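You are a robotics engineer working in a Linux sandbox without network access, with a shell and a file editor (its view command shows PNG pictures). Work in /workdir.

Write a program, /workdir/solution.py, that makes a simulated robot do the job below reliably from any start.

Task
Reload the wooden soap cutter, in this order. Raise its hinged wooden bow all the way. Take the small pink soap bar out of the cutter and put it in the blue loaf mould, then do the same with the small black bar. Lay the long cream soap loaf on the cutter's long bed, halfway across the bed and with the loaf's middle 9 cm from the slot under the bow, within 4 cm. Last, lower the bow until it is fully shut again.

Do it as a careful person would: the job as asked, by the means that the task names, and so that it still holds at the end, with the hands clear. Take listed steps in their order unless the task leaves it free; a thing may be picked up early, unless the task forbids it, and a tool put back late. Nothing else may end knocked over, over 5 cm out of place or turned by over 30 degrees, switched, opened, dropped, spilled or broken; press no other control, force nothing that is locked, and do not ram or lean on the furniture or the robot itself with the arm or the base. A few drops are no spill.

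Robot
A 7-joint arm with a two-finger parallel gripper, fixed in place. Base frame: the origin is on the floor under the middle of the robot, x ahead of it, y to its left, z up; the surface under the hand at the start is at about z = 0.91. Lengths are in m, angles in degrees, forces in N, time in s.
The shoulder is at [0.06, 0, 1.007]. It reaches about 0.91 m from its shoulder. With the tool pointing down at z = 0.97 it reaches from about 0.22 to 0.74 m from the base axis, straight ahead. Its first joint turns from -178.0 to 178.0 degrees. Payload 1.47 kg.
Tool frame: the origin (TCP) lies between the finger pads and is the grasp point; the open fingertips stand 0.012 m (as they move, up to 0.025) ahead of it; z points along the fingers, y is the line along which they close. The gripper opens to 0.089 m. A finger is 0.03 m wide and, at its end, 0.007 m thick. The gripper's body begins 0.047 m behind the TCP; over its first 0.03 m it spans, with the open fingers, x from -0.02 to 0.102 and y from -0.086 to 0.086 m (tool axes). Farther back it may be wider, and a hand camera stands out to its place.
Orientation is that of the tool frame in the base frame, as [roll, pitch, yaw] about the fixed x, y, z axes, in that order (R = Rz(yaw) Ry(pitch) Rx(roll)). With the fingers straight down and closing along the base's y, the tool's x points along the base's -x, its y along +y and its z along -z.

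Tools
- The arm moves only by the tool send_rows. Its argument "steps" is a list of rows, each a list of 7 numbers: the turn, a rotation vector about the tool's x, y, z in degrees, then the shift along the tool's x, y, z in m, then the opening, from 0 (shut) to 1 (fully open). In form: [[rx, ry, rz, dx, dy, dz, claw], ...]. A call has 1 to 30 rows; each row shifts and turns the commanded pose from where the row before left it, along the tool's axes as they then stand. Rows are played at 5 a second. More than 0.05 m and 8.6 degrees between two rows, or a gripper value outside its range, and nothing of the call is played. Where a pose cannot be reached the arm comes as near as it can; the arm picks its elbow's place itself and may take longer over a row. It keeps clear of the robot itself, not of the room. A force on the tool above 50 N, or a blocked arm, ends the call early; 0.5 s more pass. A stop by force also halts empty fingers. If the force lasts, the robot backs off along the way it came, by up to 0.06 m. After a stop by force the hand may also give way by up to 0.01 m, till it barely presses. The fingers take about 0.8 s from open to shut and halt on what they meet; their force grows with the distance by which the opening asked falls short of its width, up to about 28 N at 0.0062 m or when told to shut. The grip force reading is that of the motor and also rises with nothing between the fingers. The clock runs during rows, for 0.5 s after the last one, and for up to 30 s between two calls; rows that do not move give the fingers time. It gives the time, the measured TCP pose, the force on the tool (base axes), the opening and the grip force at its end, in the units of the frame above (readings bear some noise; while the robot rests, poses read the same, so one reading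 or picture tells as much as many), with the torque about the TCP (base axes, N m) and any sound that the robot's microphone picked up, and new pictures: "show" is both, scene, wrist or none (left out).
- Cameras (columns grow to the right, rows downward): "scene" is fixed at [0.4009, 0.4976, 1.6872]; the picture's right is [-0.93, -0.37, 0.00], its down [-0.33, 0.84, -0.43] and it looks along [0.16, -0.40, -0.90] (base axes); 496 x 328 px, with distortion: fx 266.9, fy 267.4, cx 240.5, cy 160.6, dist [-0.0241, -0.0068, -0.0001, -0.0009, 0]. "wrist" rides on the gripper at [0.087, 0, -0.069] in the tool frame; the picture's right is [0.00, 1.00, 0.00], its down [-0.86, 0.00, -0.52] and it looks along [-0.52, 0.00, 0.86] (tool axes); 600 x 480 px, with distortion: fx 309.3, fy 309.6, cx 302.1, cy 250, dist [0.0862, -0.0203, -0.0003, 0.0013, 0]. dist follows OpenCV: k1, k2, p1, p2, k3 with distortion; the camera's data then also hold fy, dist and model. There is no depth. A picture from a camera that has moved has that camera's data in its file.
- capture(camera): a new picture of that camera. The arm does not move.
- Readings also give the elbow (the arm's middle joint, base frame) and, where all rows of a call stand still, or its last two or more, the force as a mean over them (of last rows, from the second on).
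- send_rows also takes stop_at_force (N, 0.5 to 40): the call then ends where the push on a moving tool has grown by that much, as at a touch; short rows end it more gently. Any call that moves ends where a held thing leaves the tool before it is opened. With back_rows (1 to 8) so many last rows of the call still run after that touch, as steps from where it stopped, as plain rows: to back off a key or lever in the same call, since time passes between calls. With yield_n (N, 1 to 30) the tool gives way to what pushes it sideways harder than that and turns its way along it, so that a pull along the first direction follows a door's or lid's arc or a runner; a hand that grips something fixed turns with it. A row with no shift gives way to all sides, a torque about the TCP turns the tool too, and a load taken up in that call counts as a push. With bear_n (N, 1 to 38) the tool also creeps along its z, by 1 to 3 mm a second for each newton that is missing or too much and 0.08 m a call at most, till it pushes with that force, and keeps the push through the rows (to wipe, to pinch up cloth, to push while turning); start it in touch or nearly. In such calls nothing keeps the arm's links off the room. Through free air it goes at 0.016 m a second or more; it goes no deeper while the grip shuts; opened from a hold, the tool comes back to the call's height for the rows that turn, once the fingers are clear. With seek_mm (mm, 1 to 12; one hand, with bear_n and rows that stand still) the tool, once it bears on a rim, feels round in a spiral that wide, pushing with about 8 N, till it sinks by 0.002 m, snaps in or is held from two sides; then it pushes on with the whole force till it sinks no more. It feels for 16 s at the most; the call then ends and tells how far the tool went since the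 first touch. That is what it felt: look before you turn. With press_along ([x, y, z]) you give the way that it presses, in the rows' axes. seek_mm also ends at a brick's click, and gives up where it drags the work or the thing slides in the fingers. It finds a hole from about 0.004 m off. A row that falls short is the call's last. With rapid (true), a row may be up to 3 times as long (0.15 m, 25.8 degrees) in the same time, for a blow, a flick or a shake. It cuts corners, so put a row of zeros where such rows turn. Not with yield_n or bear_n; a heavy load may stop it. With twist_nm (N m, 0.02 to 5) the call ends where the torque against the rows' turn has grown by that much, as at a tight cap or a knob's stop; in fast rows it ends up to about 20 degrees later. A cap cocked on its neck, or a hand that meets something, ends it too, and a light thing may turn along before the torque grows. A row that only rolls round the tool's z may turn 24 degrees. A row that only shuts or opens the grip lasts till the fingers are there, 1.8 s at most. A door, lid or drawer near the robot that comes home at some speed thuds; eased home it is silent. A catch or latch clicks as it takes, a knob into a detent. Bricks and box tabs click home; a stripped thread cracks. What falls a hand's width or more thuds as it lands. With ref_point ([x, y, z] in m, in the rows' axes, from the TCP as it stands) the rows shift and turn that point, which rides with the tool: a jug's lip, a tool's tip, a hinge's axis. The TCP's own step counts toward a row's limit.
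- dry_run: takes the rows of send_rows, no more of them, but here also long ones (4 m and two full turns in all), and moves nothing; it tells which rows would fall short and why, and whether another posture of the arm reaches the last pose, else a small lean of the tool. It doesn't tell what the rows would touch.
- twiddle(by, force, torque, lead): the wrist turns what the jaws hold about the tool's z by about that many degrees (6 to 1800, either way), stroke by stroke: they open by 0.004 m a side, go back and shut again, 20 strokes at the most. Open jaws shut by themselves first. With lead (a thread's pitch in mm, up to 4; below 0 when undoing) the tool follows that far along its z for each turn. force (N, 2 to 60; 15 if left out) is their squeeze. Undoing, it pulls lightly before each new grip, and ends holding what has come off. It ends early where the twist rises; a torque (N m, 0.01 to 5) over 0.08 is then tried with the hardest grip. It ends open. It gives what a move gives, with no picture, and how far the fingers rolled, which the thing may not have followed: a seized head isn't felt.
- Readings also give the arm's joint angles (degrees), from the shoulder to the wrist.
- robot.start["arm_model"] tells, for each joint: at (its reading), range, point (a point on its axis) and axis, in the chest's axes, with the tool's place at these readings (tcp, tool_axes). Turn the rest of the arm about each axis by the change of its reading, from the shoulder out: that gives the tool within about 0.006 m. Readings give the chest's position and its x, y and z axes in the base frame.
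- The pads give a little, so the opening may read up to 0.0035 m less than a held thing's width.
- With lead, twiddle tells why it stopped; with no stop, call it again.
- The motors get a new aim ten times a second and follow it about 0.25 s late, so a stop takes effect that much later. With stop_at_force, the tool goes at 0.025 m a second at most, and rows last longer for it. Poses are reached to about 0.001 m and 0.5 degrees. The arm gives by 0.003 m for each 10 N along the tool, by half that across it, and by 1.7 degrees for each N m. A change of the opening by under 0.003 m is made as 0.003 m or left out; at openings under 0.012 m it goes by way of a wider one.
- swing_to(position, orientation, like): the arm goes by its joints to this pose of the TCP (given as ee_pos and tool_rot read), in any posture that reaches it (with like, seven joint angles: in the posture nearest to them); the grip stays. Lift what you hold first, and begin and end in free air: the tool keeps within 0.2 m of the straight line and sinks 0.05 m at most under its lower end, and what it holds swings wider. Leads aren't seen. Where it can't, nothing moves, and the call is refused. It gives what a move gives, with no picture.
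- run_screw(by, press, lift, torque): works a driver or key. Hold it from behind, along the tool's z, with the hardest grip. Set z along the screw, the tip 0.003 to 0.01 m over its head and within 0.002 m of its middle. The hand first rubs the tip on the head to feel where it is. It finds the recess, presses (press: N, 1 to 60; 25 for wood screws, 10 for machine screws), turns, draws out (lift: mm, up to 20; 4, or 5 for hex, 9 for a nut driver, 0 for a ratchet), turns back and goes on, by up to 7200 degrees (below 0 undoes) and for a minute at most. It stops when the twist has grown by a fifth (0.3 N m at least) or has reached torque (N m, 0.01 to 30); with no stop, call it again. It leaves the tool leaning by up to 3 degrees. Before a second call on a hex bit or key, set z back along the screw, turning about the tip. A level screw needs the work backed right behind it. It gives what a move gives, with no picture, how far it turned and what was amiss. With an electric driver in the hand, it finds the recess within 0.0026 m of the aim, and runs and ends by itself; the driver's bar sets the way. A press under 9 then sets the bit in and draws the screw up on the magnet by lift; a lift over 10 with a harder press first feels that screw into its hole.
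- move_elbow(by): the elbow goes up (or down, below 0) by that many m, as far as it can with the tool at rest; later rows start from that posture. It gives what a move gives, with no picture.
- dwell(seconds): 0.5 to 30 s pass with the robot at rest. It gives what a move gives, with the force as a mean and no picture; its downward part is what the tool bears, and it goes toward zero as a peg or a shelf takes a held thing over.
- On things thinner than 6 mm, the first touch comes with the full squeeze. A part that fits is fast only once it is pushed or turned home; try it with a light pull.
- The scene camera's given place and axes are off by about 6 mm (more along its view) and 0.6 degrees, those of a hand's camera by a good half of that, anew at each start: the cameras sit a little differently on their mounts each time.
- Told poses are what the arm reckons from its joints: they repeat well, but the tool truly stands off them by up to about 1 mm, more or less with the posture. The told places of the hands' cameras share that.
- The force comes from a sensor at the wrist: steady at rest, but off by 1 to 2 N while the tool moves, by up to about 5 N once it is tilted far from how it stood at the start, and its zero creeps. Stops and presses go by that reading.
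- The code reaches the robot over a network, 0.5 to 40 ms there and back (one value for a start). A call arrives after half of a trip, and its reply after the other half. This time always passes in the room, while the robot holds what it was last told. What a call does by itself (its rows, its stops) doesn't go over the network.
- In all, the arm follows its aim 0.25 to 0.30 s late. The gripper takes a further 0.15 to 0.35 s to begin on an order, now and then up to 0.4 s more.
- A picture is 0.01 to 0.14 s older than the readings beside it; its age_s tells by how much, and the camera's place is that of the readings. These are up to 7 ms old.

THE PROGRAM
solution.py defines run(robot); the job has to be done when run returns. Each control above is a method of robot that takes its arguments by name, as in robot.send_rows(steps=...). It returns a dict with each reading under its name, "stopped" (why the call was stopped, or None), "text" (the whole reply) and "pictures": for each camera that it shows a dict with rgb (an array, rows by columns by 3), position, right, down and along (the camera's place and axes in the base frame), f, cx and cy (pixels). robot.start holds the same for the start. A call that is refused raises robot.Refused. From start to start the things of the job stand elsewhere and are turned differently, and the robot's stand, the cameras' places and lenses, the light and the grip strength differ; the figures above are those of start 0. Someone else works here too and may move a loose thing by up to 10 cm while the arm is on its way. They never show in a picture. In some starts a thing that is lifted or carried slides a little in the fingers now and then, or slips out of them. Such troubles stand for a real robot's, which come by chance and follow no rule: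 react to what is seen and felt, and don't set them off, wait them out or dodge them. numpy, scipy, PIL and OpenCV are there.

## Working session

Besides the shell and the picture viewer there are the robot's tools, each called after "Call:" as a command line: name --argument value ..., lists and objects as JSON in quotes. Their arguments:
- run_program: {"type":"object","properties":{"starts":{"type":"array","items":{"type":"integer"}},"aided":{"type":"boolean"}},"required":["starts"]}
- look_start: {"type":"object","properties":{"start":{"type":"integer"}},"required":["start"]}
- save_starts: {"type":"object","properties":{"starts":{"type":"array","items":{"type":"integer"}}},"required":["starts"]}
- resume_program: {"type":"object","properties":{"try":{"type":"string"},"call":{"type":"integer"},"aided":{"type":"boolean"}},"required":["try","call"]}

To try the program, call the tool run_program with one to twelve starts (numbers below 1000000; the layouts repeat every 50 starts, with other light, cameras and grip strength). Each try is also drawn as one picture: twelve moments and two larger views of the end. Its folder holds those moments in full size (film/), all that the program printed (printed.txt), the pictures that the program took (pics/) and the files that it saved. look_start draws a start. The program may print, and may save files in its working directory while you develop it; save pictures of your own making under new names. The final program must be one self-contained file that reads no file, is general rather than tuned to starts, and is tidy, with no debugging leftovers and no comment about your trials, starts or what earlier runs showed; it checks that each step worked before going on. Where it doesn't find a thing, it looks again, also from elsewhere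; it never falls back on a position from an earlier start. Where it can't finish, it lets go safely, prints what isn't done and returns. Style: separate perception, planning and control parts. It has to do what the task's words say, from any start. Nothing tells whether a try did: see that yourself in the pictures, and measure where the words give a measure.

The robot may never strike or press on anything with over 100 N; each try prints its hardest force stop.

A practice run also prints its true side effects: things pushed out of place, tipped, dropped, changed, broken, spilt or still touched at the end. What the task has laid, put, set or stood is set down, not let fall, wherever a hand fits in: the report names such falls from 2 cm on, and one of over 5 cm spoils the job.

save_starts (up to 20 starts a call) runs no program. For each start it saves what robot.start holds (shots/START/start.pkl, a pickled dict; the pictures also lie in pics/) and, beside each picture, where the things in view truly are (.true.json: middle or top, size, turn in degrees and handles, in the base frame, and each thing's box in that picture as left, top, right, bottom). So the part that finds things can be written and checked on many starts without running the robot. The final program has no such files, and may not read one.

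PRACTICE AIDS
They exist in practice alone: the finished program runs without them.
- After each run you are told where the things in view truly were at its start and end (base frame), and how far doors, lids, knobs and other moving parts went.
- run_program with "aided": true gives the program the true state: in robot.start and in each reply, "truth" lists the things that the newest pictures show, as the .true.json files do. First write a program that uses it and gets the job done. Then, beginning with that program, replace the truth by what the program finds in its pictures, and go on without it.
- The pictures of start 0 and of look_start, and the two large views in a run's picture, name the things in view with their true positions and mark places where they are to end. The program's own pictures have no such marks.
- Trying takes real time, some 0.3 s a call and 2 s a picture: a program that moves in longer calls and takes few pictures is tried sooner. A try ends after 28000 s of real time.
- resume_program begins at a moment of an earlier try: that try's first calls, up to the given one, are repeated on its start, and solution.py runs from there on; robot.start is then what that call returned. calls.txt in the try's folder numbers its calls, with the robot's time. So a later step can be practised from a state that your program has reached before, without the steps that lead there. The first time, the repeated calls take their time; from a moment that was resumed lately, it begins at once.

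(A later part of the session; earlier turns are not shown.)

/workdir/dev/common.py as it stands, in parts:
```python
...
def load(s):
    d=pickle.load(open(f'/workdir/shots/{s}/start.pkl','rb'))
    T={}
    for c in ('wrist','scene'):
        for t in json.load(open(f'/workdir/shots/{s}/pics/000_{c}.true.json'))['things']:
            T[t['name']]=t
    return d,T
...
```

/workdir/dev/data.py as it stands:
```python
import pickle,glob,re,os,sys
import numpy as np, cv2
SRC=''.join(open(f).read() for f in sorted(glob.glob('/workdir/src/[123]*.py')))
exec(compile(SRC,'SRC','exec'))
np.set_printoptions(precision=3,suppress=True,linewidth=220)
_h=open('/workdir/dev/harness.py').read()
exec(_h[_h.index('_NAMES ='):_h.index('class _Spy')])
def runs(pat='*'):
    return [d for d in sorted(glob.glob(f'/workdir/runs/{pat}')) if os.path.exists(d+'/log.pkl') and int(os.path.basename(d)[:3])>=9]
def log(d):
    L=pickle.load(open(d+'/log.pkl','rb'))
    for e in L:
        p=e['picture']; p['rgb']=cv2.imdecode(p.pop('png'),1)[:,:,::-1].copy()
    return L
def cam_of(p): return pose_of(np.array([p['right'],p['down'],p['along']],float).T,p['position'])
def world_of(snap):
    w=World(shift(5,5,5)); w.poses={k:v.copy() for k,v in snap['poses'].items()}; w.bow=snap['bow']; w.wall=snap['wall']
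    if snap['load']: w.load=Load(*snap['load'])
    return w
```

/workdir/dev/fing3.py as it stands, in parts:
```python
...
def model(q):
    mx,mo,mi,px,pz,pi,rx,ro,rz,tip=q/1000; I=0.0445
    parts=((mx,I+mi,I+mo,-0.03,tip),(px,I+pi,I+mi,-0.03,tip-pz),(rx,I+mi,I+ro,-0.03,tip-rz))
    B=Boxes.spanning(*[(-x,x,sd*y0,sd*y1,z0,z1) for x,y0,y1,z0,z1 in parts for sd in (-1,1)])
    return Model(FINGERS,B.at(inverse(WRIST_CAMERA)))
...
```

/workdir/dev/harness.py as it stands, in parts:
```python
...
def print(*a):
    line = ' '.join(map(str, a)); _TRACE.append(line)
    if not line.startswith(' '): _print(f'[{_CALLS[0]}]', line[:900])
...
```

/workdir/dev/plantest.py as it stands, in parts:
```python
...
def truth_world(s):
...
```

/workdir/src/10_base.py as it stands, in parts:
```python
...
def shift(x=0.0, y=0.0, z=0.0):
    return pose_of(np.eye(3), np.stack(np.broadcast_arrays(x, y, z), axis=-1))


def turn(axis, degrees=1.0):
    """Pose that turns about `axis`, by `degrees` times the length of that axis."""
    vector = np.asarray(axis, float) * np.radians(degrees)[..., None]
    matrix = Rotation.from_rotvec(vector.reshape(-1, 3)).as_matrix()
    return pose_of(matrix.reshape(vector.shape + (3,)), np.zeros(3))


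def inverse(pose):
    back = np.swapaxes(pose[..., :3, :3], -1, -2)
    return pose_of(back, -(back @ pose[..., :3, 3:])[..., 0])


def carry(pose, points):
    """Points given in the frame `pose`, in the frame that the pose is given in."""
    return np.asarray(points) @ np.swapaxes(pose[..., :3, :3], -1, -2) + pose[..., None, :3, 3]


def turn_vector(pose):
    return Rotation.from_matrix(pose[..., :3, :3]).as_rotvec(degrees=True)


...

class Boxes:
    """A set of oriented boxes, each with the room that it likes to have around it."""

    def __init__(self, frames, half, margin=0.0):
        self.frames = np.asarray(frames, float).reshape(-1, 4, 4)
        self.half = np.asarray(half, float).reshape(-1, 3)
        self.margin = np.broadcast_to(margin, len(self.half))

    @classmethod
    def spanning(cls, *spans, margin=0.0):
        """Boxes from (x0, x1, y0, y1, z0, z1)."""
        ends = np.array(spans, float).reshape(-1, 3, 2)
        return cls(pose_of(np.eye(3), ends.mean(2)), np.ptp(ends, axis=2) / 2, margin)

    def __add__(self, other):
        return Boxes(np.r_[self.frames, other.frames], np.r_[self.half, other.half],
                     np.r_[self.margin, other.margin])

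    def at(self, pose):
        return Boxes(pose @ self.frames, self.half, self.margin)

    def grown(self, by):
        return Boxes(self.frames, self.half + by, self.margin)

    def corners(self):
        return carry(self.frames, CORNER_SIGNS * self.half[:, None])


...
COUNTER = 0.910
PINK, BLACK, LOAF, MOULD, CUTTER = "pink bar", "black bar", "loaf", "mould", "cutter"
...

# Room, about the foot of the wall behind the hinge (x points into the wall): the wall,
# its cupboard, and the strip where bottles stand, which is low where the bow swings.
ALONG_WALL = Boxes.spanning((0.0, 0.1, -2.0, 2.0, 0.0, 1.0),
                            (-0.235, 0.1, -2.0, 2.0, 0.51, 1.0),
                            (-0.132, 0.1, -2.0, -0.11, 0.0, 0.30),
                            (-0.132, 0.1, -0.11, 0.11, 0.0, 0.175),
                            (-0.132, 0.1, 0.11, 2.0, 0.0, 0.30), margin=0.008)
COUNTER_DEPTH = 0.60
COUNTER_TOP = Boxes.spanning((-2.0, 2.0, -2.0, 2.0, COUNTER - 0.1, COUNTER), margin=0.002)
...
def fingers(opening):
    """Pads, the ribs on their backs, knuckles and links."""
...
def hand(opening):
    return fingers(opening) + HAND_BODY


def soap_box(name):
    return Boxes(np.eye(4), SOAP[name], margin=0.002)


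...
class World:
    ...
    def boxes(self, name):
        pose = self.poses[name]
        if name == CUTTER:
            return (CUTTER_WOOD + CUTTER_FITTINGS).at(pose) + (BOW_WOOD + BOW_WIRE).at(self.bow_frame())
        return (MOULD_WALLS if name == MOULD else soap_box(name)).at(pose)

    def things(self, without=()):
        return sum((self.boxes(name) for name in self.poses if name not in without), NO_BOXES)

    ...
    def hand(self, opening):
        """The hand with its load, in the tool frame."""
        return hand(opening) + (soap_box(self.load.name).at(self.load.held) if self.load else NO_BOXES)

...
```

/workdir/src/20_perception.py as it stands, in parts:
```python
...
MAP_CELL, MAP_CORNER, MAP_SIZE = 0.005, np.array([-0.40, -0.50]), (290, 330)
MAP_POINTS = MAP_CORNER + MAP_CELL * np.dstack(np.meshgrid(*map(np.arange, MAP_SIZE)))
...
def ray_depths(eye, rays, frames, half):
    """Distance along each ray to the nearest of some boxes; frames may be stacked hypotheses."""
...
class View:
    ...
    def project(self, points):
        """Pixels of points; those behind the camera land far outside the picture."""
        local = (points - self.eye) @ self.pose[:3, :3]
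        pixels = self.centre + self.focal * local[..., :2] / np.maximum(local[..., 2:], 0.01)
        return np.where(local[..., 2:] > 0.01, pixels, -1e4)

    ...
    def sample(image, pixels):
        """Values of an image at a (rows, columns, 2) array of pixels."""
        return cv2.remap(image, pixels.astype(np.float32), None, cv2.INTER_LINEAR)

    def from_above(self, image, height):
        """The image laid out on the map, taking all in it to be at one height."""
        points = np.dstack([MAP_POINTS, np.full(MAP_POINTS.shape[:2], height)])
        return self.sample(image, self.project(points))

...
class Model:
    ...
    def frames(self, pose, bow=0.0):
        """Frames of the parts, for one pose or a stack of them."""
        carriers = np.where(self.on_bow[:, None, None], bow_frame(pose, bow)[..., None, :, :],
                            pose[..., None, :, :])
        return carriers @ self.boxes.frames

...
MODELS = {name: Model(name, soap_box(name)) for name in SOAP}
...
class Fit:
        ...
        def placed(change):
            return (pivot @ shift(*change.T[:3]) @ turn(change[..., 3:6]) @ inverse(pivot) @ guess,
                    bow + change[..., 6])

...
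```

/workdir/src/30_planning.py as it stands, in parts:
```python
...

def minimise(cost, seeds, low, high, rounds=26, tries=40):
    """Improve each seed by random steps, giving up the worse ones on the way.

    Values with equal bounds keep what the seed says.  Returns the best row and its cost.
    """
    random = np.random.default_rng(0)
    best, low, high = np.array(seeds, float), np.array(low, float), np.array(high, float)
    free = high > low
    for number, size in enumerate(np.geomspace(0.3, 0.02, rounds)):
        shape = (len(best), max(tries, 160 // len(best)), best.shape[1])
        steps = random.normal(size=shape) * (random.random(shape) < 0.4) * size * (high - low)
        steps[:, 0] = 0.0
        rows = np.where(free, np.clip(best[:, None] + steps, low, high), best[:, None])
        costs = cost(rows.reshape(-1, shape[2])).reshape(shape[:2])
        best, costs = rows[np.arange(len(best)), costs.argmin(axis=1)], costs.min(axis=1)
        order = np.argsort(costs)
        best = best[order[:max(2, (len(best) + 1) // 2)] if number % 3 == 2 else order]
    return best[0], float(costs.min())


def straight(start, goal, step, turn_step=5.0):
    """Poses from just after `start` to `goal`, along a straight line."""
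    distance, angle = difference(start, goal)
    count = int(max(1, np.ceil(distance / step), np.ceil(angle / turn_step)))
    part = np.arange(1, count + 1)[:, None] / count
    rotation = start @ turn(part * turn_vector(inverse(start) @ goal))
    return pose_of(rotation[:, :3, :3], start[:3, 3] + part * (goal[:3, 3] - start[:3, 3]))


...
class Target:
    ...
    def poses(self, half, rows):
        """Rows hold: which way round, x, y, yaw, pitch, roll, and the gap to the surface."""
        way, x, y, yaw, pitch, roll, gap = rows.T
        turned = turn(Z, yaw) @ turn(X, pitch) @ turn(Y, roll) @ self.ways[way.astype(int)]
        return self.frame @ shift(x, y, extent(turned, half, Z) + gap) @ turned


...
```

View /workdir/view/scenes0.png

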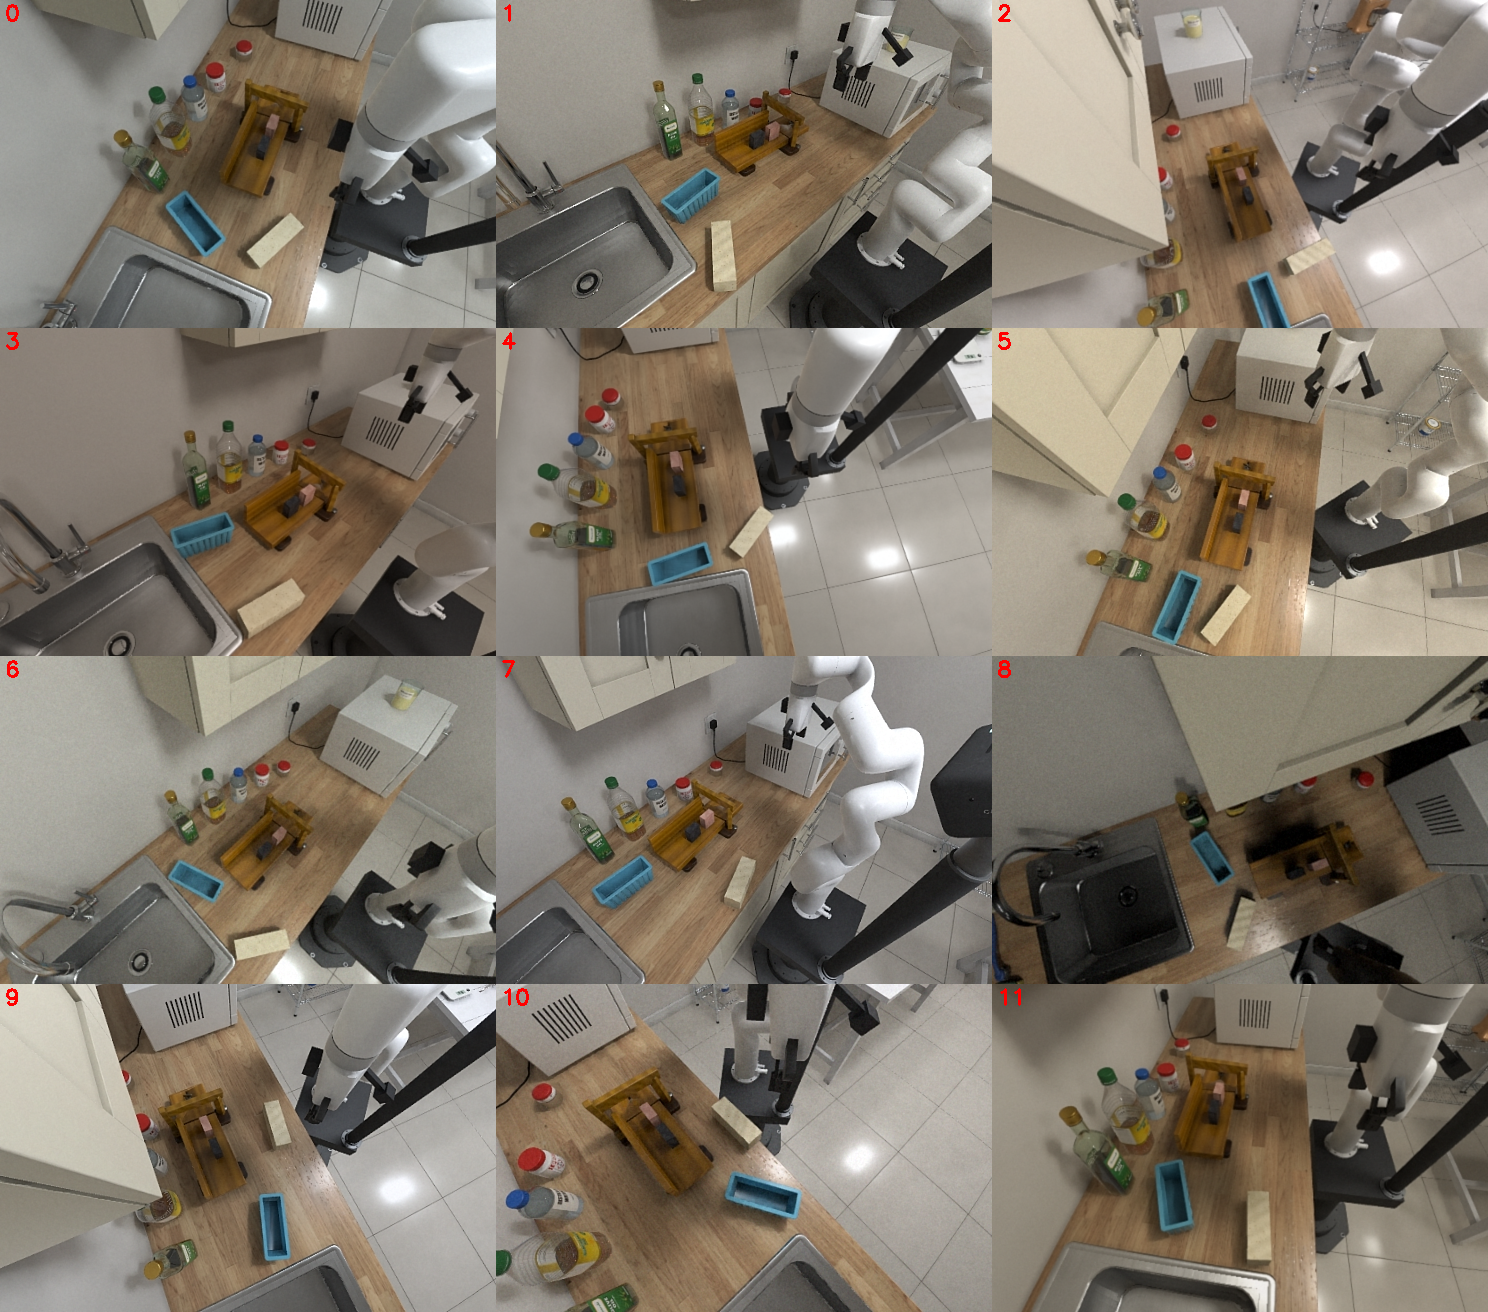

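View /workdir/view/wrists0.png

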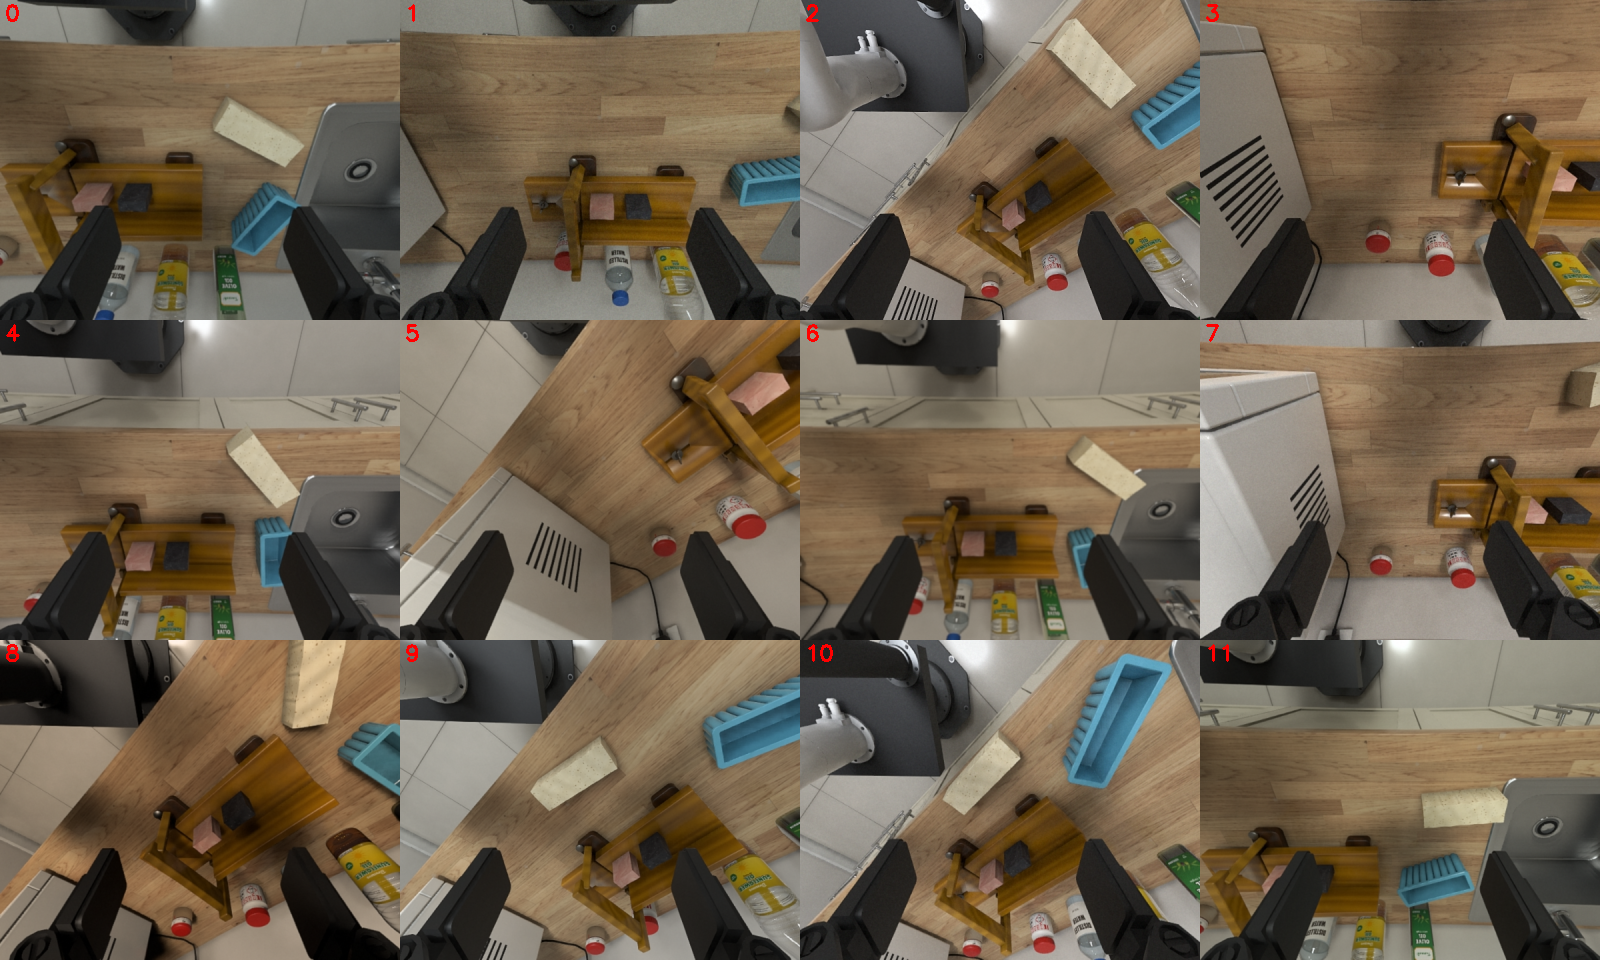

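```bash
cd /workdir && cat dev/mosaic.py dev/plantest.py; cat shots/3/pics/000_scene.true.json | python3 -c "
import json,sys
for t in json.load(sys.stdin)['things']: print(t)"; cd dev; python3 -c "
from data import *
for d in runs()[:2]:
  for e in log(d): print(e['call'],e['who'],e['camera'],e['wanted'],round(e['width'],3),sorted(e['found']))
" | head -80
```

```text
import sys,cv2,numpy as np,glob,os
def mosaic(ims,cols=4,scale=0.667,labels=None):
    out=[]
    for i,im in enumerate(ims):
        h,w=int(480*scale),int(600*scale)
        f=min(w/im.shape[1],h/im.shape[0]); r=cv2.resize(im,None,fx=f,fy=f,interpolation=cv2.INTER_AREA)
        c=np.zeros((h,w,3),np.uint8); c[:r.shape[0],:r.shape[1]]=r[:h,:w]
        if labels: cv2.putText(c,str(labels[i]),(3,16),0,0.5,(0,0,255),1,cv2.LINE_AA)
        out.append(c)
    while len(out)%cols: out.append(np.zeros_like(out[0]))
    return np.vstack([np.hstack(out[i:i+cols]) for i in range(0,len(out),cols)])
if __name__=='__main__':
    run=sys.argv[1]; 
    fs=[f'/workdir/runs/{run}/pics/{int(a.rstrip("s")):03d}_{"scene" if a.endswith("s") else "wrist"}.png' for a in sys.argv[2:]] or sorted(glob.glob(f'/workdir/runs/{run}/pics/*_wrist.png'))
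    cv2.imwrite('/workdir/view/a.png',mosaic([cv2.imread(f) for f in fs],labels=[os.path.basename(f)[:3] for f in fs],cols=4 if len(fs)<=16 else 6,scale=0.667 if len(fs)<=16 else 0.45))
import sys,time
from common import load
exec(open('/workdir/src/10_base.py').read()); exec(open('/workdir/src/30_planning.py').read())
np.set_printoptions(precision=3,suppress=True,linewidth=200)
BASEX={0:.74,1:.747,3:.754,4:.8,5:.792,6:.79,7:.745,10:.75,11:.746,12:.79,13:.84,14:.79,15:.745,17:.76,18:.79,19:.8,20:.8,21:.75,22:.8,23:.79,24:.84,25:.84,26:.8,27:.84,28:.79,29:.85,30:.84,31:.79,33:.85,34:.74,35:.85,36:.8,37:.745,38:.79,39:.8,2:.75,8:.75,9:.8,16:.75,32:.8}
def truth_world(s):
    d,T=load(s); w=World(shift(*d['pictures']['scene']['position']))
    pk=T['pink clay soap bar']; yaw=pk['yaw']+180
    w.poses[CUTTER]=shift(*T['cutter bow']['pivot'][:2],COUNTER)@turn(Z,yaw)
    for n,k in ((PINK,'pink clay soap bar'),(BLACK,'charcoal soap bar')): w.poses[n]=shift(*T[k]['centre'])@turn(Z,T[k]['yaw'])
    t=T['oat soap loaf']; w.poses[LOAF]=shift(*t['centre'])@turn(Z,t['yaw']+90)
    t=T['silicone loaf mould']; w.poses[MOULD]=shift(*t['centre'][:2],COUNTER)@turn(Z,t['yaw']+90)
    w.wall=turn(Z,round(wrap(yaw)/45)*45)@shift(BASEX[s]+0.095,0,COUNTER)
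    return w
if __name__=='__main__':
  for s in range(40):
    w=truth_world(s); w.wall=w.wall@shift(-0.01); out=f'{s}: '
    for a,b in ((0,24),(24,47),(47,68)):
        g,c=plan_stroke(w,a,b); out+=f'[{np.degrees(np.arccos(-(turn(Y,a)@g)[2,2])):.0f} {g[0,3]:.3f} {g[2,3]:.3f} c{c:.1f}]'
    if c>1: print(out,(inverse(w.wall)@w.poses[CUTTER])[0,3].round(3),flush=True)
{'name': 'cutter bow', 'centre': [0.499, 0.056, 1.029], 'handles': [[0.43, 0.05, 1.05]], 'moves': 'turns', 'axis': [0.0, 1.0, 0.0], 'pivot': [0.584, 0.06, 0.95], 'now': -0.0, 'shut_open': [0.0, 68.0], 'box': [290, 121, 346, 184]}
{'name': 'pink clay soap bar', 'centre': [0.484, 0.113, 0.985], 'size': [0.025, 0.052, 0.058], 'yaw': 180.0, 'tilt': 0, 'foot_top_z': [0.956, 1.014], 'box': [299, 156, 316, 179]}
{'name': 'silicone loaf mould', 'centre': [0.602, 0.455, 0.947], 'size': [0.18, 0.072, 0.07], 'yaw': 73.0, 'tilt': 1, 'foot_top_z': [0.91, 0.983], 'box': [170, 184, 234, 231]}
{'name': 'charcoal soap bar', 'centre': [0.484, 0.193, 0.985], 'size': [0.025, 0.052, 0.058], 'yaw': 180.0, 'tilt': 0, 'foot_top_z': [0.956, 1.014], 'box': [282, 167, 300, 191]}
{'name': 'oat soap loaf', 'centre': [0.325, 0.451, 0.941], 'size': [0.158, 0.052, 0.058], 'yaw': 78.0, 'tilt': 1, 'foot_top_z': [0.91, 0.971], 'box': [237, 250, 305, 311]}
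{'name': 'soap cutter bed', 'top': [0.484, 0.113, 0.956], 'size': [0.18, 0.072], 'yaw': -90.0}
{'name': 'wing nut', 'centre': [0.503, -0.029, 0.964], 'handles': [[0.503, -0.029, 0.97]], 'moves': 'turns', 'axis': [0.0, 0.0, 1.0], 'pivot': [0.503, -0.029, 0.956], 'now': 0.0, 'shut_open': [0.0, 360.0]}
{'name': 'microwave door', 'centre': [0.278, -0.534, 1.051], 'handles': [[0.226, -0.679, 1.051]], 'moves': 'turns', 'axis': [0.0, 0.0, -1.0], 'pivot': [0.264, -0.362, 1.045], 'now': 0.0, 'shut_open': [0.0, 100.0], 'box': [409, 68, 480, 153]}
{'name': 'wooden soap cutter', 'centre': [0.495, 0.129, 0.968], 'size': [0.393, 0.211, 0.116], 'yaw': -90.0, 'tilt': 0, 'foot_top_z': [0.91, 1.026], 'box': [243, 141, 339, 223]}
{'name': 'dial', 'centre': [0.7, -0.204, 0.958], 'moves': 'turns', 'axis': [0.0, 0.0, -1.0], 'pivot': [0.7, -0.204, 0.949], 'now': 0.0, 'shut_open': [0.0, 355.0], 'box': [302, 110, 316, 121]}
1 survey scene None 0.089 ['black bar', 'cutter', 'loaf', 'mould', 'pink bar']
2 survey wrist None 0.089 ['black bar', 'cutter', 'loaf', 'mould', 'pink bar']
4 inspect wrist cutter 0.089 ['black bar', 'cutter', 'loaf', 'mould', 'pink bar']
6 inspect wrist mould 0.089 ['black bar', 'cutter', 'loaf', 'mould', 'pink bar']
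8 inspect wrist loaf 0.089 ['black bar', 'cutter', 'loaf', 'mould', 'pink bar']
10 inspect wrist cutter 0.089 ['black bar', 'cutter', 'loaf', 'mould', 'pink bar']
13 stroke wrist cutter 0.045 ['black bar', 'cutter', 'loaf', 'mould', 'pink bar']
22 stroke wrist cutter 0.045 ['black bar', 'cutter', 'loaf', 'mould', 'pink bar']
31 stroke wrist cutter 0.045 ['black bar', 'cutter', 'loaf', 'mould', 'pink bar']
40 inspect wrist cutter 0.045 ['black bar', 'cutter', 'loaf', 'mould', 'pink bar']
42 inspect wrist mould 0.045 ['black bar', 'cutter', 'loaf', 'mould', 'pink bar']
44 inspect wrist pink bar 0.045 ['black bar', 'cutter', 'loaf', 'mould', 'pink bar']
47 pick_up wrist pink bar 0.067 ['black bar', 'cutter', 'loaf', 'mould', 'pink bar']
52 pick_up wrist None 0.052 ['black bar', 'cutter', 'loaf', 'mould']
54 set_down wrist mould 0.052 ['black bar', 'cutter', 'loaf', 'mould']
60 inspect wrist mould 0.056 ['black bar', 'cutter', 'loaf', 'mould', 'pink bar']
62 inspect wrist mould 0.056 ['black bar', 'cutter', 'loaf', 'mould', 'pink bar']
64 inspect wrist black bar 0.056 ['black bar', 'cutter', 'loaf', 'mould', 'pink bar']
67 pick_up wrist black bar 0.067 ['black bar', 'cutter', 'loaf', 'mould', 'pink bar']
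72 pick_up wrist None 0.052 ['cutter', 'loaf', 'mould', 'pink bar']
74 set_down wrist mould 0.052 ['cutter', 'loaf', 'mould', 'pink bar']
80 inspect wrist mould 0.056 ['black bar', 'cutter', 'loaf', 'mould', 'pink bar']
82 inspect wrist cutter 0.056 ['black bar', 'cutter', 'loaf', 'mould', 'pink bar']
84 inspect wrist loaf 0.056 ['black bar', 'cutter', 'loaf', 'mould', 'pink bar']
87 pick_up wrist loaf 0.067 ['black bar', 'cutter', 'loaf', 'mould', 'pink bar']
92 pick_up wrist None 0.052 ['black bar', 'cutter', 'mould', 'pink bar']
94 set_down wrist cutter 0.052 ['black bar', 'cutter', 'mould', 'pink bar']
100 inspect wrist cutter 0.059 ['black bar', 'cutter', 'loaf', 'mould', 'pink bar']
102 inspect wrist cutter 0.059 ['black bar', 'cutter', 'loaf', 'mould', 'pink bar']
105 stroke wrist cutter 0.045 ['black bar', 'cutter', 'loaf', 'mould', 'pink bar']
114 stroke wrist cutter 0.044 ['black bar', 'cutter', 'loaf', 'mould', 'pink bar']
123 stroke wrist cutter 0.045 ['black bar', 'cutter', 'loaf', 'mould', 'pink bar']
132 inspect wrist cutter 0.045 ['black bar', 'cutter', 'loaf', 'mould', 'pink bar']
1 survey scene None 0.089 ['black bar', 'cutter', 'loaf', 'mould', 'pink bar']
2 survey wrist None 0.089 ['black bar', 'cutter', 'loaf', 'mould', 'pink bar']
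4 inspect wrist cutter 0.089 ['black bar', 'cutter', 'loaf', 'mould', 'pink bar']
6 inspect wrist mould 0.089 ['black bar', 'cutter', 'loaf', 'mould', 'pink bar']
8 inspect wrist loaf 0.089 ['black bar', 'cutter', 'loaf', 'mould', 'pink bar']
10 inspect wrist cutter 0.089 ['black bar', 'cutter', 'loaf', 'mould', 'pink bar']
13 stroke wrist cutter 0.045 ['black bar', 'cutter', 'loaf', 'mould', 'pink bar']
22 stroke wrist cutter 0.045 ['black bar', 'cutter', 'loaf', 'mould', 'pink bar']
31 stroke wrist cutter 0.045 ['black bar', 'cutter', 'loaf', 'mould', 'pink bar']
40 inspect wrist cutter 0.045 ['black bar', 'cutter', 'loaf', 'mould', 'pink bar']
42 inspect wrist mould 0.045 ['black bar', 'cutter', 'loaf', 'mould', 'pink bar']
44 inspect wrist pink bar 0.045 ['black bar', 'cutter', 'loaf', 'mould', 'pink bar']
47 pick_up wrist pink bar 0.067 ['black bar', 'cutter', 'loaf', 'mould', 'pink bar']
52 pick_up wrist None 0.052 ['black bar', 'cutter', 'loaf', 'mould']
54 set_down wrist mould 0.052 ['black bar', 'cutter', 'loaf', 'mould']
60 inspect wrist mould 0.056 ['black bar', 'cutter', 'loaf', 'mould', 'pink bar']
62 inspect wrist mould 0.056 ['black bar', 'cutter', 'loaf', 'mould', 'pink bar']
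64 inspect wrist black bar 0.056 ['black bar', 'cutter', 'loaf', 'mould', 'pink bar']
67 pick_up wrist black bar 0.067 ['black bar', 'cutter', 'loaf', 'mould', 'pink bar']
72 pick_up wrist None 0.052 ['cutter', 'loaf', 'mould', 'pink bar']
74 set_down wrist mould 0.052 ['cutter', 'loaf', 'mould', 'pink bar']
80 inspect wrist mould 0.056 ['black bar', 'cutter', 'loaf', 'mould', 'pink bar']
82 inspect wrist cutter 0.056 ['black bar', 'cutter', 'loaf', 'mould', 'pink bar']
84 inspect wrist loaf 0.056 ['black bar', 'cutter', 'loaf', 'mould', 'pink bar']
87 pick_up wrist loaf 0.067 ['black bar', 'cutter', 'loaf', 'mould', 'pink bar']
92 pick_up wrist None 0.052 ['black bar', 'cutter', 'mould', 'pink bar']
94 set_down wrist cutter 0.052 ['black bar', 'cutter', 'mould', 'pink bar']
100 inspect wrist cutter 0.058 ['black bar', 'cutter', 'loaf', 'mould', 'pink bar']
102 inspect wrist cutter 0.058 ['black bar', 'cutter', 'loaf', 'mould', 'pink bar']
105 stroke wrist cutter 0.045 ['black bar', 'cutter', 'loaf', 'mould', 'pink bar']
114 stroke wrist cutter 0.045 ['black bar', 'cutter', 'loaf', 'mould', 'pink bar']
123 stroke wrist cutter 0.045 ['black bar', 'cutter', 'loaf', 'mould', 'pink bar']
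132 inspect wrist cutter 0.045 ['black bar', 'cutter', 'loaf', 'mould', 'pink bar']
```

```bash
cd /workdir/dev && cat > mw.py <<'EOF'
from data import *
from common import load
from plantest import truth_world
for s in range(40):
    d,T=load(s); w=truth_world(s); c=w.poses[CUTTER]
    f=w.wall@shift(y=(inverse(w.wall)@c)[1,3])
    L=lambda p: carry(inverse(f),[p])[0].round(3)
    m=T.get('microwave door')
    print(s,'cutter',L(c[:3,3])[0],round(turn_vector(inverse(w.wall)@c)[2],1),'mw',m and L(m['pivot']),m and L(m['centre']),'tcp',L(d['ee_pos']),'loaf',L(w.poses[LOAF][:3,3])[:2],'mould',L(w.poses[MOULD][:3,3])[:2], [k for k in T if k not in ('cutter bow','pink clay soap bar','silicone loaf mould','charcoal soap bar','oat soap loaf','soap cutter bed','wing nut','microwave door','wooden soap cutter','dial','lid')][:2] if s==0 else '')
EOF
python3 mw.py
```

```text
0 cutter -0.251 -0.0 mw None None tcp [-0.534  0.262  0.334] loaf [-0.471  0.366] mould [-0.256  0.406] []
1 cutter -0.192 -0.0 mw None None tcp [-0.526  0.057  0.364] loaf [-0.542  0.48 ] mould [-0.34   0.439] 
2 cutter -0.252 0.0 mw None None tcp [-0.577  0.232  0.395] loaf [-0.486  0.377] mould [-0.304  0.468] 
3 cutter -0.265 -0.0 mw [-0.585 -0.422  0.135] [-0.571 -0.594  0.141] tcp [-0.487 -0.208  0.334] loaf [-0.524  0.391] mould [-0.247  0.395] 
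4 cutter -0.261 -0.0 mw None None tcp [-0.651  0.183  0.334] loaf [-0.557  0.307] mould [-0.334  0.363] 
5 cutter -0.253 0.0 mw None None tcp [-0.501 -0.142  0.381] loaf [-0.382  0.39 ] mould [-0.244  0.402] 
6 cutter -0.251 -0.0 mw None None tcp [-0.655  0.122  0.38 ] loaf [-0.534  0.351] mould [-0.254  0.366] 
7 cutter -0.224 -0.0 mw [-0.576 -0.356  0.135] [-0.562 -0.528  0.141] tcp [-0.509 -0.204  0.359] loaf [-0.567  0.172] mould [-0.266  0.401] 
8 cutter -0.244 0.0 mw None None tcp [-0.475  0.17   0.334] loaf [-0.434  0.356] mould [-0.201  0.375] 
9 cutter -0.197 0.0 mw None None tcp [-0.532  0.204  0.334] loaf [-0.518  0.124] mould [-0.364  0.412] 
10 cutter -0.265 0.0 mw None None tcp [-0.568  0.282  0.334] loaf [-0.542  0.206] mould [-0.454  0.411] 
11 cutter -0.208 -0.0 mw None None tcp [-0.61   0.322  0.334] loaf [-0.47   0.446] mould [-0.256  0.405] 
12 cutter -0.251 0.0 mw None None tcp [-0.555  0.177  0.334] loaf [-0.532  0.262] mould [-0.273  0.373] 
13 cutter -0.251 0.0 mw None None tcp [-0.73   0.326  0.334] loaf [-0.558  0.452] mould [-0.198  0.37 ] 
14 cutter -0.323 0.0 mw None None tcp [-0.496  0.004  0.355] loaf [-0.577  0.306] mould [-0.489  0.485] 
15 cutter -0.314 -0.0 mw None None tcp [-0.635  0.256  0.372] loaf [-0.568  0.31 ] mould [-0.373  0.38 ] 
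16 cutter -0.281 0.0 mw None None tcp [-0.591  0.354  0.334] loaf [-0.426  0.347] mould [-0.237  0.368] 
17 cutter -0.271 -0.0 mw [-0.591 -0.455  0.135] [-0.577 -0.627  0.141] tcp [-0.489 -0.232  0.334] loaf [-0.553  0.231] mould [-0.27   0.352] 
18 cutter -0.291 -0.0 mw [-0.571 -0.356  0.135] [-0.557 -0.528  0.141] tcp [-0.504 -0.133  0.334] loaf [-0.549  0.388] mould [-0.187  0.428] 
19 cutter -0.261 -0.0 mw None None tcp [-0.529  0.031  0.334] loaf [-0.56   0.287] mould [-0.353  0.352] 
20 cutter -0.261 0.0 mw [-0.581 -0.475  0.135] [-0.567 -0.646  0.141] tcp [-0.533 -0.261  0.334] loaf [-0.543  0.14 ] mould [-0.273  0.358] 
21 cutter -0.167 -0.0 mw None None tcp [-0.525  0.028  0.405] loaf [-0.475  0.109] mould [-0.355  0.456] 
22 cutter -0.261 -0.0 mw None None tcp [-0.587  0.012  0.359] loaf [-0.535  0.441] mould [-0.311  0.43 ] 
23 cutter -0.251 -0.0 mw None None tcp [-0.581  0.206  0.334] loaf [-0.556  0.461] mould [-0.406  0.392] 
24 cutter -0.196 -0.0 mw None None tcp [-0.62   0.289  0.333] loaf [-0.555  0.382] mould [-0.241  0.445] 
25 cutter -0.299 0.0 mw None None tcp [-0.703  0.321  0.334] loaf [-0.505  0.335] mould [-0.197  0.47 ] 
26 cutter -0.261 0.0 mw None None tcp [-0.613 -0.069  0.402] loaf [-0.549  0.416] mould [-0.31  0.45] 
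27 cutter -0.251 0.0 mw None None tcp [-0.633  0.14   0.366] loaf [-0.548  0.274] mould [-0.531  0.445] 
28 cutter -0.191 0.0 mw None None tcp [-0.546  0.252  0.334] loaf [-0.547  0.129] mould [-0.273  0.349] 
29 cutter -0.261 0.0 mw [-0.581 -0.328  0.135] [-0.567 -0.499  0.141] tcp [-0.608 -0.115  0.335] loaf [-0.509  0.465] mould [-0.328  0.416] 
30 cutter -0.251 -0.0 mw None None tcp [-0.637  0.17   0.379] loaf [-0.58   0.342] mould [-0.249  0.346] 
31 cutter -0.251 0.0 mw None None tcp [-0.573 -0.015  0.36 ] loaf [-0.549  0.137] mould [-0.253  0.361] 
32 cutter -0.261 0.0 mw None None tcp [-0.646  0.251  0.334] loaf [-0.56   0.192] mould [-0.221  0.4  ] 
33 cutter -0.261 0.0 mw None None tcp [-0.616  0.045  0.334] loaf [-0.433  0.343] mould [-0.207  0.363] 
34 cutter -0.306 0.0 mw None None tcp [-0.652  0.27   0.402] loaf [-0.533  0.362] mould [-0.336  0.392] 
35 cutter -0.261 0.0 mw None None tcp [-0.524  0.097  0.334] loaf [-0.559  0.218] mould [-0.239  0.447] 
36 cutter -0.261 -0.0 mw None None tcp [-0.69   0.24   0.334] loaf [-0.545  0.32 ] mould [-0.306  0.396] 
37 cutter -0.31 1.0 mw None None tcp [-0.493  0.188  0.335] loaf [-0.521  0.352] mould [-0.202  0.425] 
38 cutter -0.31 0.0 mw None None tcp [-0.585  0.069  0.375] loaf [-0.566  0.201] mould [-0.256  0.381] 
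39 cutter -0.207 0.0 mw None None tcp [-0.511 -0.122  0.366] loaf [-0.396  0.33 ] mould [-0.211  0.437] 
```

```bash
cd /workdir && python3 - <<'EOF'
import re
p='src/10_base.py'; s=open(p).read()
s=s.replace('''# Room, about the foot of the wall behind the hinge (x points into the wall): the wall,
# its cupboard, and the strip where bottles stand, which is low where the bow swings.
''','''# Room, about the foot of the wall behind the hinge (x points into the wall): the wall,
# its cupboard, the strip where bottles stand, which is low where the bow swings, and
# the end of the counter beyond the cutter, where an appliance stands.
''')
s=s.replace('''                            (-0.132, 0.1, 0.11, 2.0, 0.0, 0.30), margin=0.008)''','''                            (-0.132, 0.1, 0.11, 2.0, 0.0, 0.30),
                            (-0.62, 0.1, -2.0, -0.29, 0.0, 0.29), margin=0.008)''')
# move minimise to geometry
p3='src/30_planning.py'; s3=open(p3).read()
a=s3.index('def minimise'); b=s3.index('def straight')
m=s3[a:b]; s3=s3[:a]+s3[b:]; open(p3,'w').write(s3)
s=s.replace('class Boxes:',m+'class Boxes:')
open(p,'w').write(s)
EOF
cat >> src/20_perception.py <<'EOF'


def match_colour(view, model, middle, radius, occluders, placed, seeds, low, high):
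    """Of the poses that `placed` makes from rows, the one that best covers the thing's colour."""
    grid = np.linspace(-radius, radius, 34)
    across = np.linalg.svd([middle - view.eye])[2][1:]
    pixels = view.project(middle + np.dstack(np.meshgrid(grid, grid)) @ across)
    worth = ((2 * view.sample(view.evidence(model.name), pixels) - 0.8) * view.sample(view.valid, pixels)).ravel()
    rays = view.rays(pixels.reshape(-1, 2))[worth != 0]
    hidden_beyond = ray_depths(view.eye, rays, occluders.frames, occluders.half)

    def cost(rows):
        depths = ray_depths(view.eye, rays, model.frames(*placed(rows)), model.boxes.half)
        return (depths < hidden_beyond) @ -worth[worth != 0]

    pose, bow = placed(minimise(cost, seeds, low, high, rounds=14, tries=16)[0][None])
    return pose[0], bow[0]


def colour_spots(view, name, height, allowed, occluders):
    """The likeliest places of a thing whose middle is at that height."""
    size = np.cbrt(MODELS[name].boxes.half.prod(axis=1).sum()) / MAP_CELL
    evidence = view.from_above(view.evidence(name) * view.valid, height)
    peaks = cv2.GaussianBlur(evidence, (0, 0), 0.6 * size) - 0.8 * cv2.GaussianBlur(evidence, (0, 0), 2 * size)
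    cells = (peaks == cv2.dilate(peaks, np.ones((int(4 * size),) * 2))) & (peaks > 0.12) & allowed
    spots = np.c_[MAP_POINTS[cells], np.full(cells.sum(), height)][np.argsort(-peaks[cells])]
    distances = np.linalg.norm(spots - view.eye, axis=1)
    depths = ray_depths(view.eye, (spots - view.eye) / distances[:, None], occluders.frames, occluders.half)
    return spots[depths > distances - 0.04]


def find_wall(wood, seen):
    """Frame at the foot of the wall, from the strip of the map that is covered in wood."""
    points, worth = MAP_POINTS[seen > 0], (wood / np.maximum(seen, 1e-6) - 0.15)[seen > 0]
    cells, best = round(COUNTER_DEPTH / MAP_CELL), (0.0, None)
    for angle in np.arange(-90.0, 135.0, 0.5):
        rows = np.clip(np.round(points @ turn(Z, angle)[:2, 0] / MAP_CELL), 0, 300).astype(int)
        running = np.cumsum(np.bincount(rows, worth, 301))
        strips = running[cells:-1] - running[:-cells - 1]
        if strips.max() > best[0]:
            best = strips.max(), turn(Z, angle) @ shift((strips.argmax() + cells + 0.5) * MAP_CELL, 0.0, COUNTER)
    return best[1]


class Eyes:
    """Keeps the world up to date from pictures."""

    def __init__(self, world):
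        self.world = world
        self.tints = {"scene": [], "wrist": []}
        self.mounts = []
        self.wood, self.seen = np.zeros((2,) + MAP_POINTS.shape[:2])
        self.errors = {}

    def observe(self, picture, camera, tool, width, wanted=()):
        """Follow the known things and search for the wanted ones; gives those that were found."""
        view = self.calibrated(picture, camera, tool, width)
        the_hand = (hand(width) + fingers(width, KNUCKLES).grown(0.004)).at(tool)
        world, found = self.world, set()
        if world.load and camera == "wrist":
            self.follow_load(view, tool, the_hand)
        for name in (CUTTER, MOULD, LOAF, PINK, BLACK):
            if world.load and world.load.name == name:
                continue
            occluders = the_hand + world.things(without=(name,))
            if world.load:
                occluders += soap_box(world.load.name).at(tool @ world.load.held)
            fit = self.find(view, name, occluders, name in wanted)
            if fit:
                found.add(name)
                self.note(name, fit, fit.doubt + np.linalg.norm(fit.pose[:3, 3] - view.eye) * CAMERA_ERROR[camera], name in wanted)
        return found
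EOF
```

```text
(no output)
```

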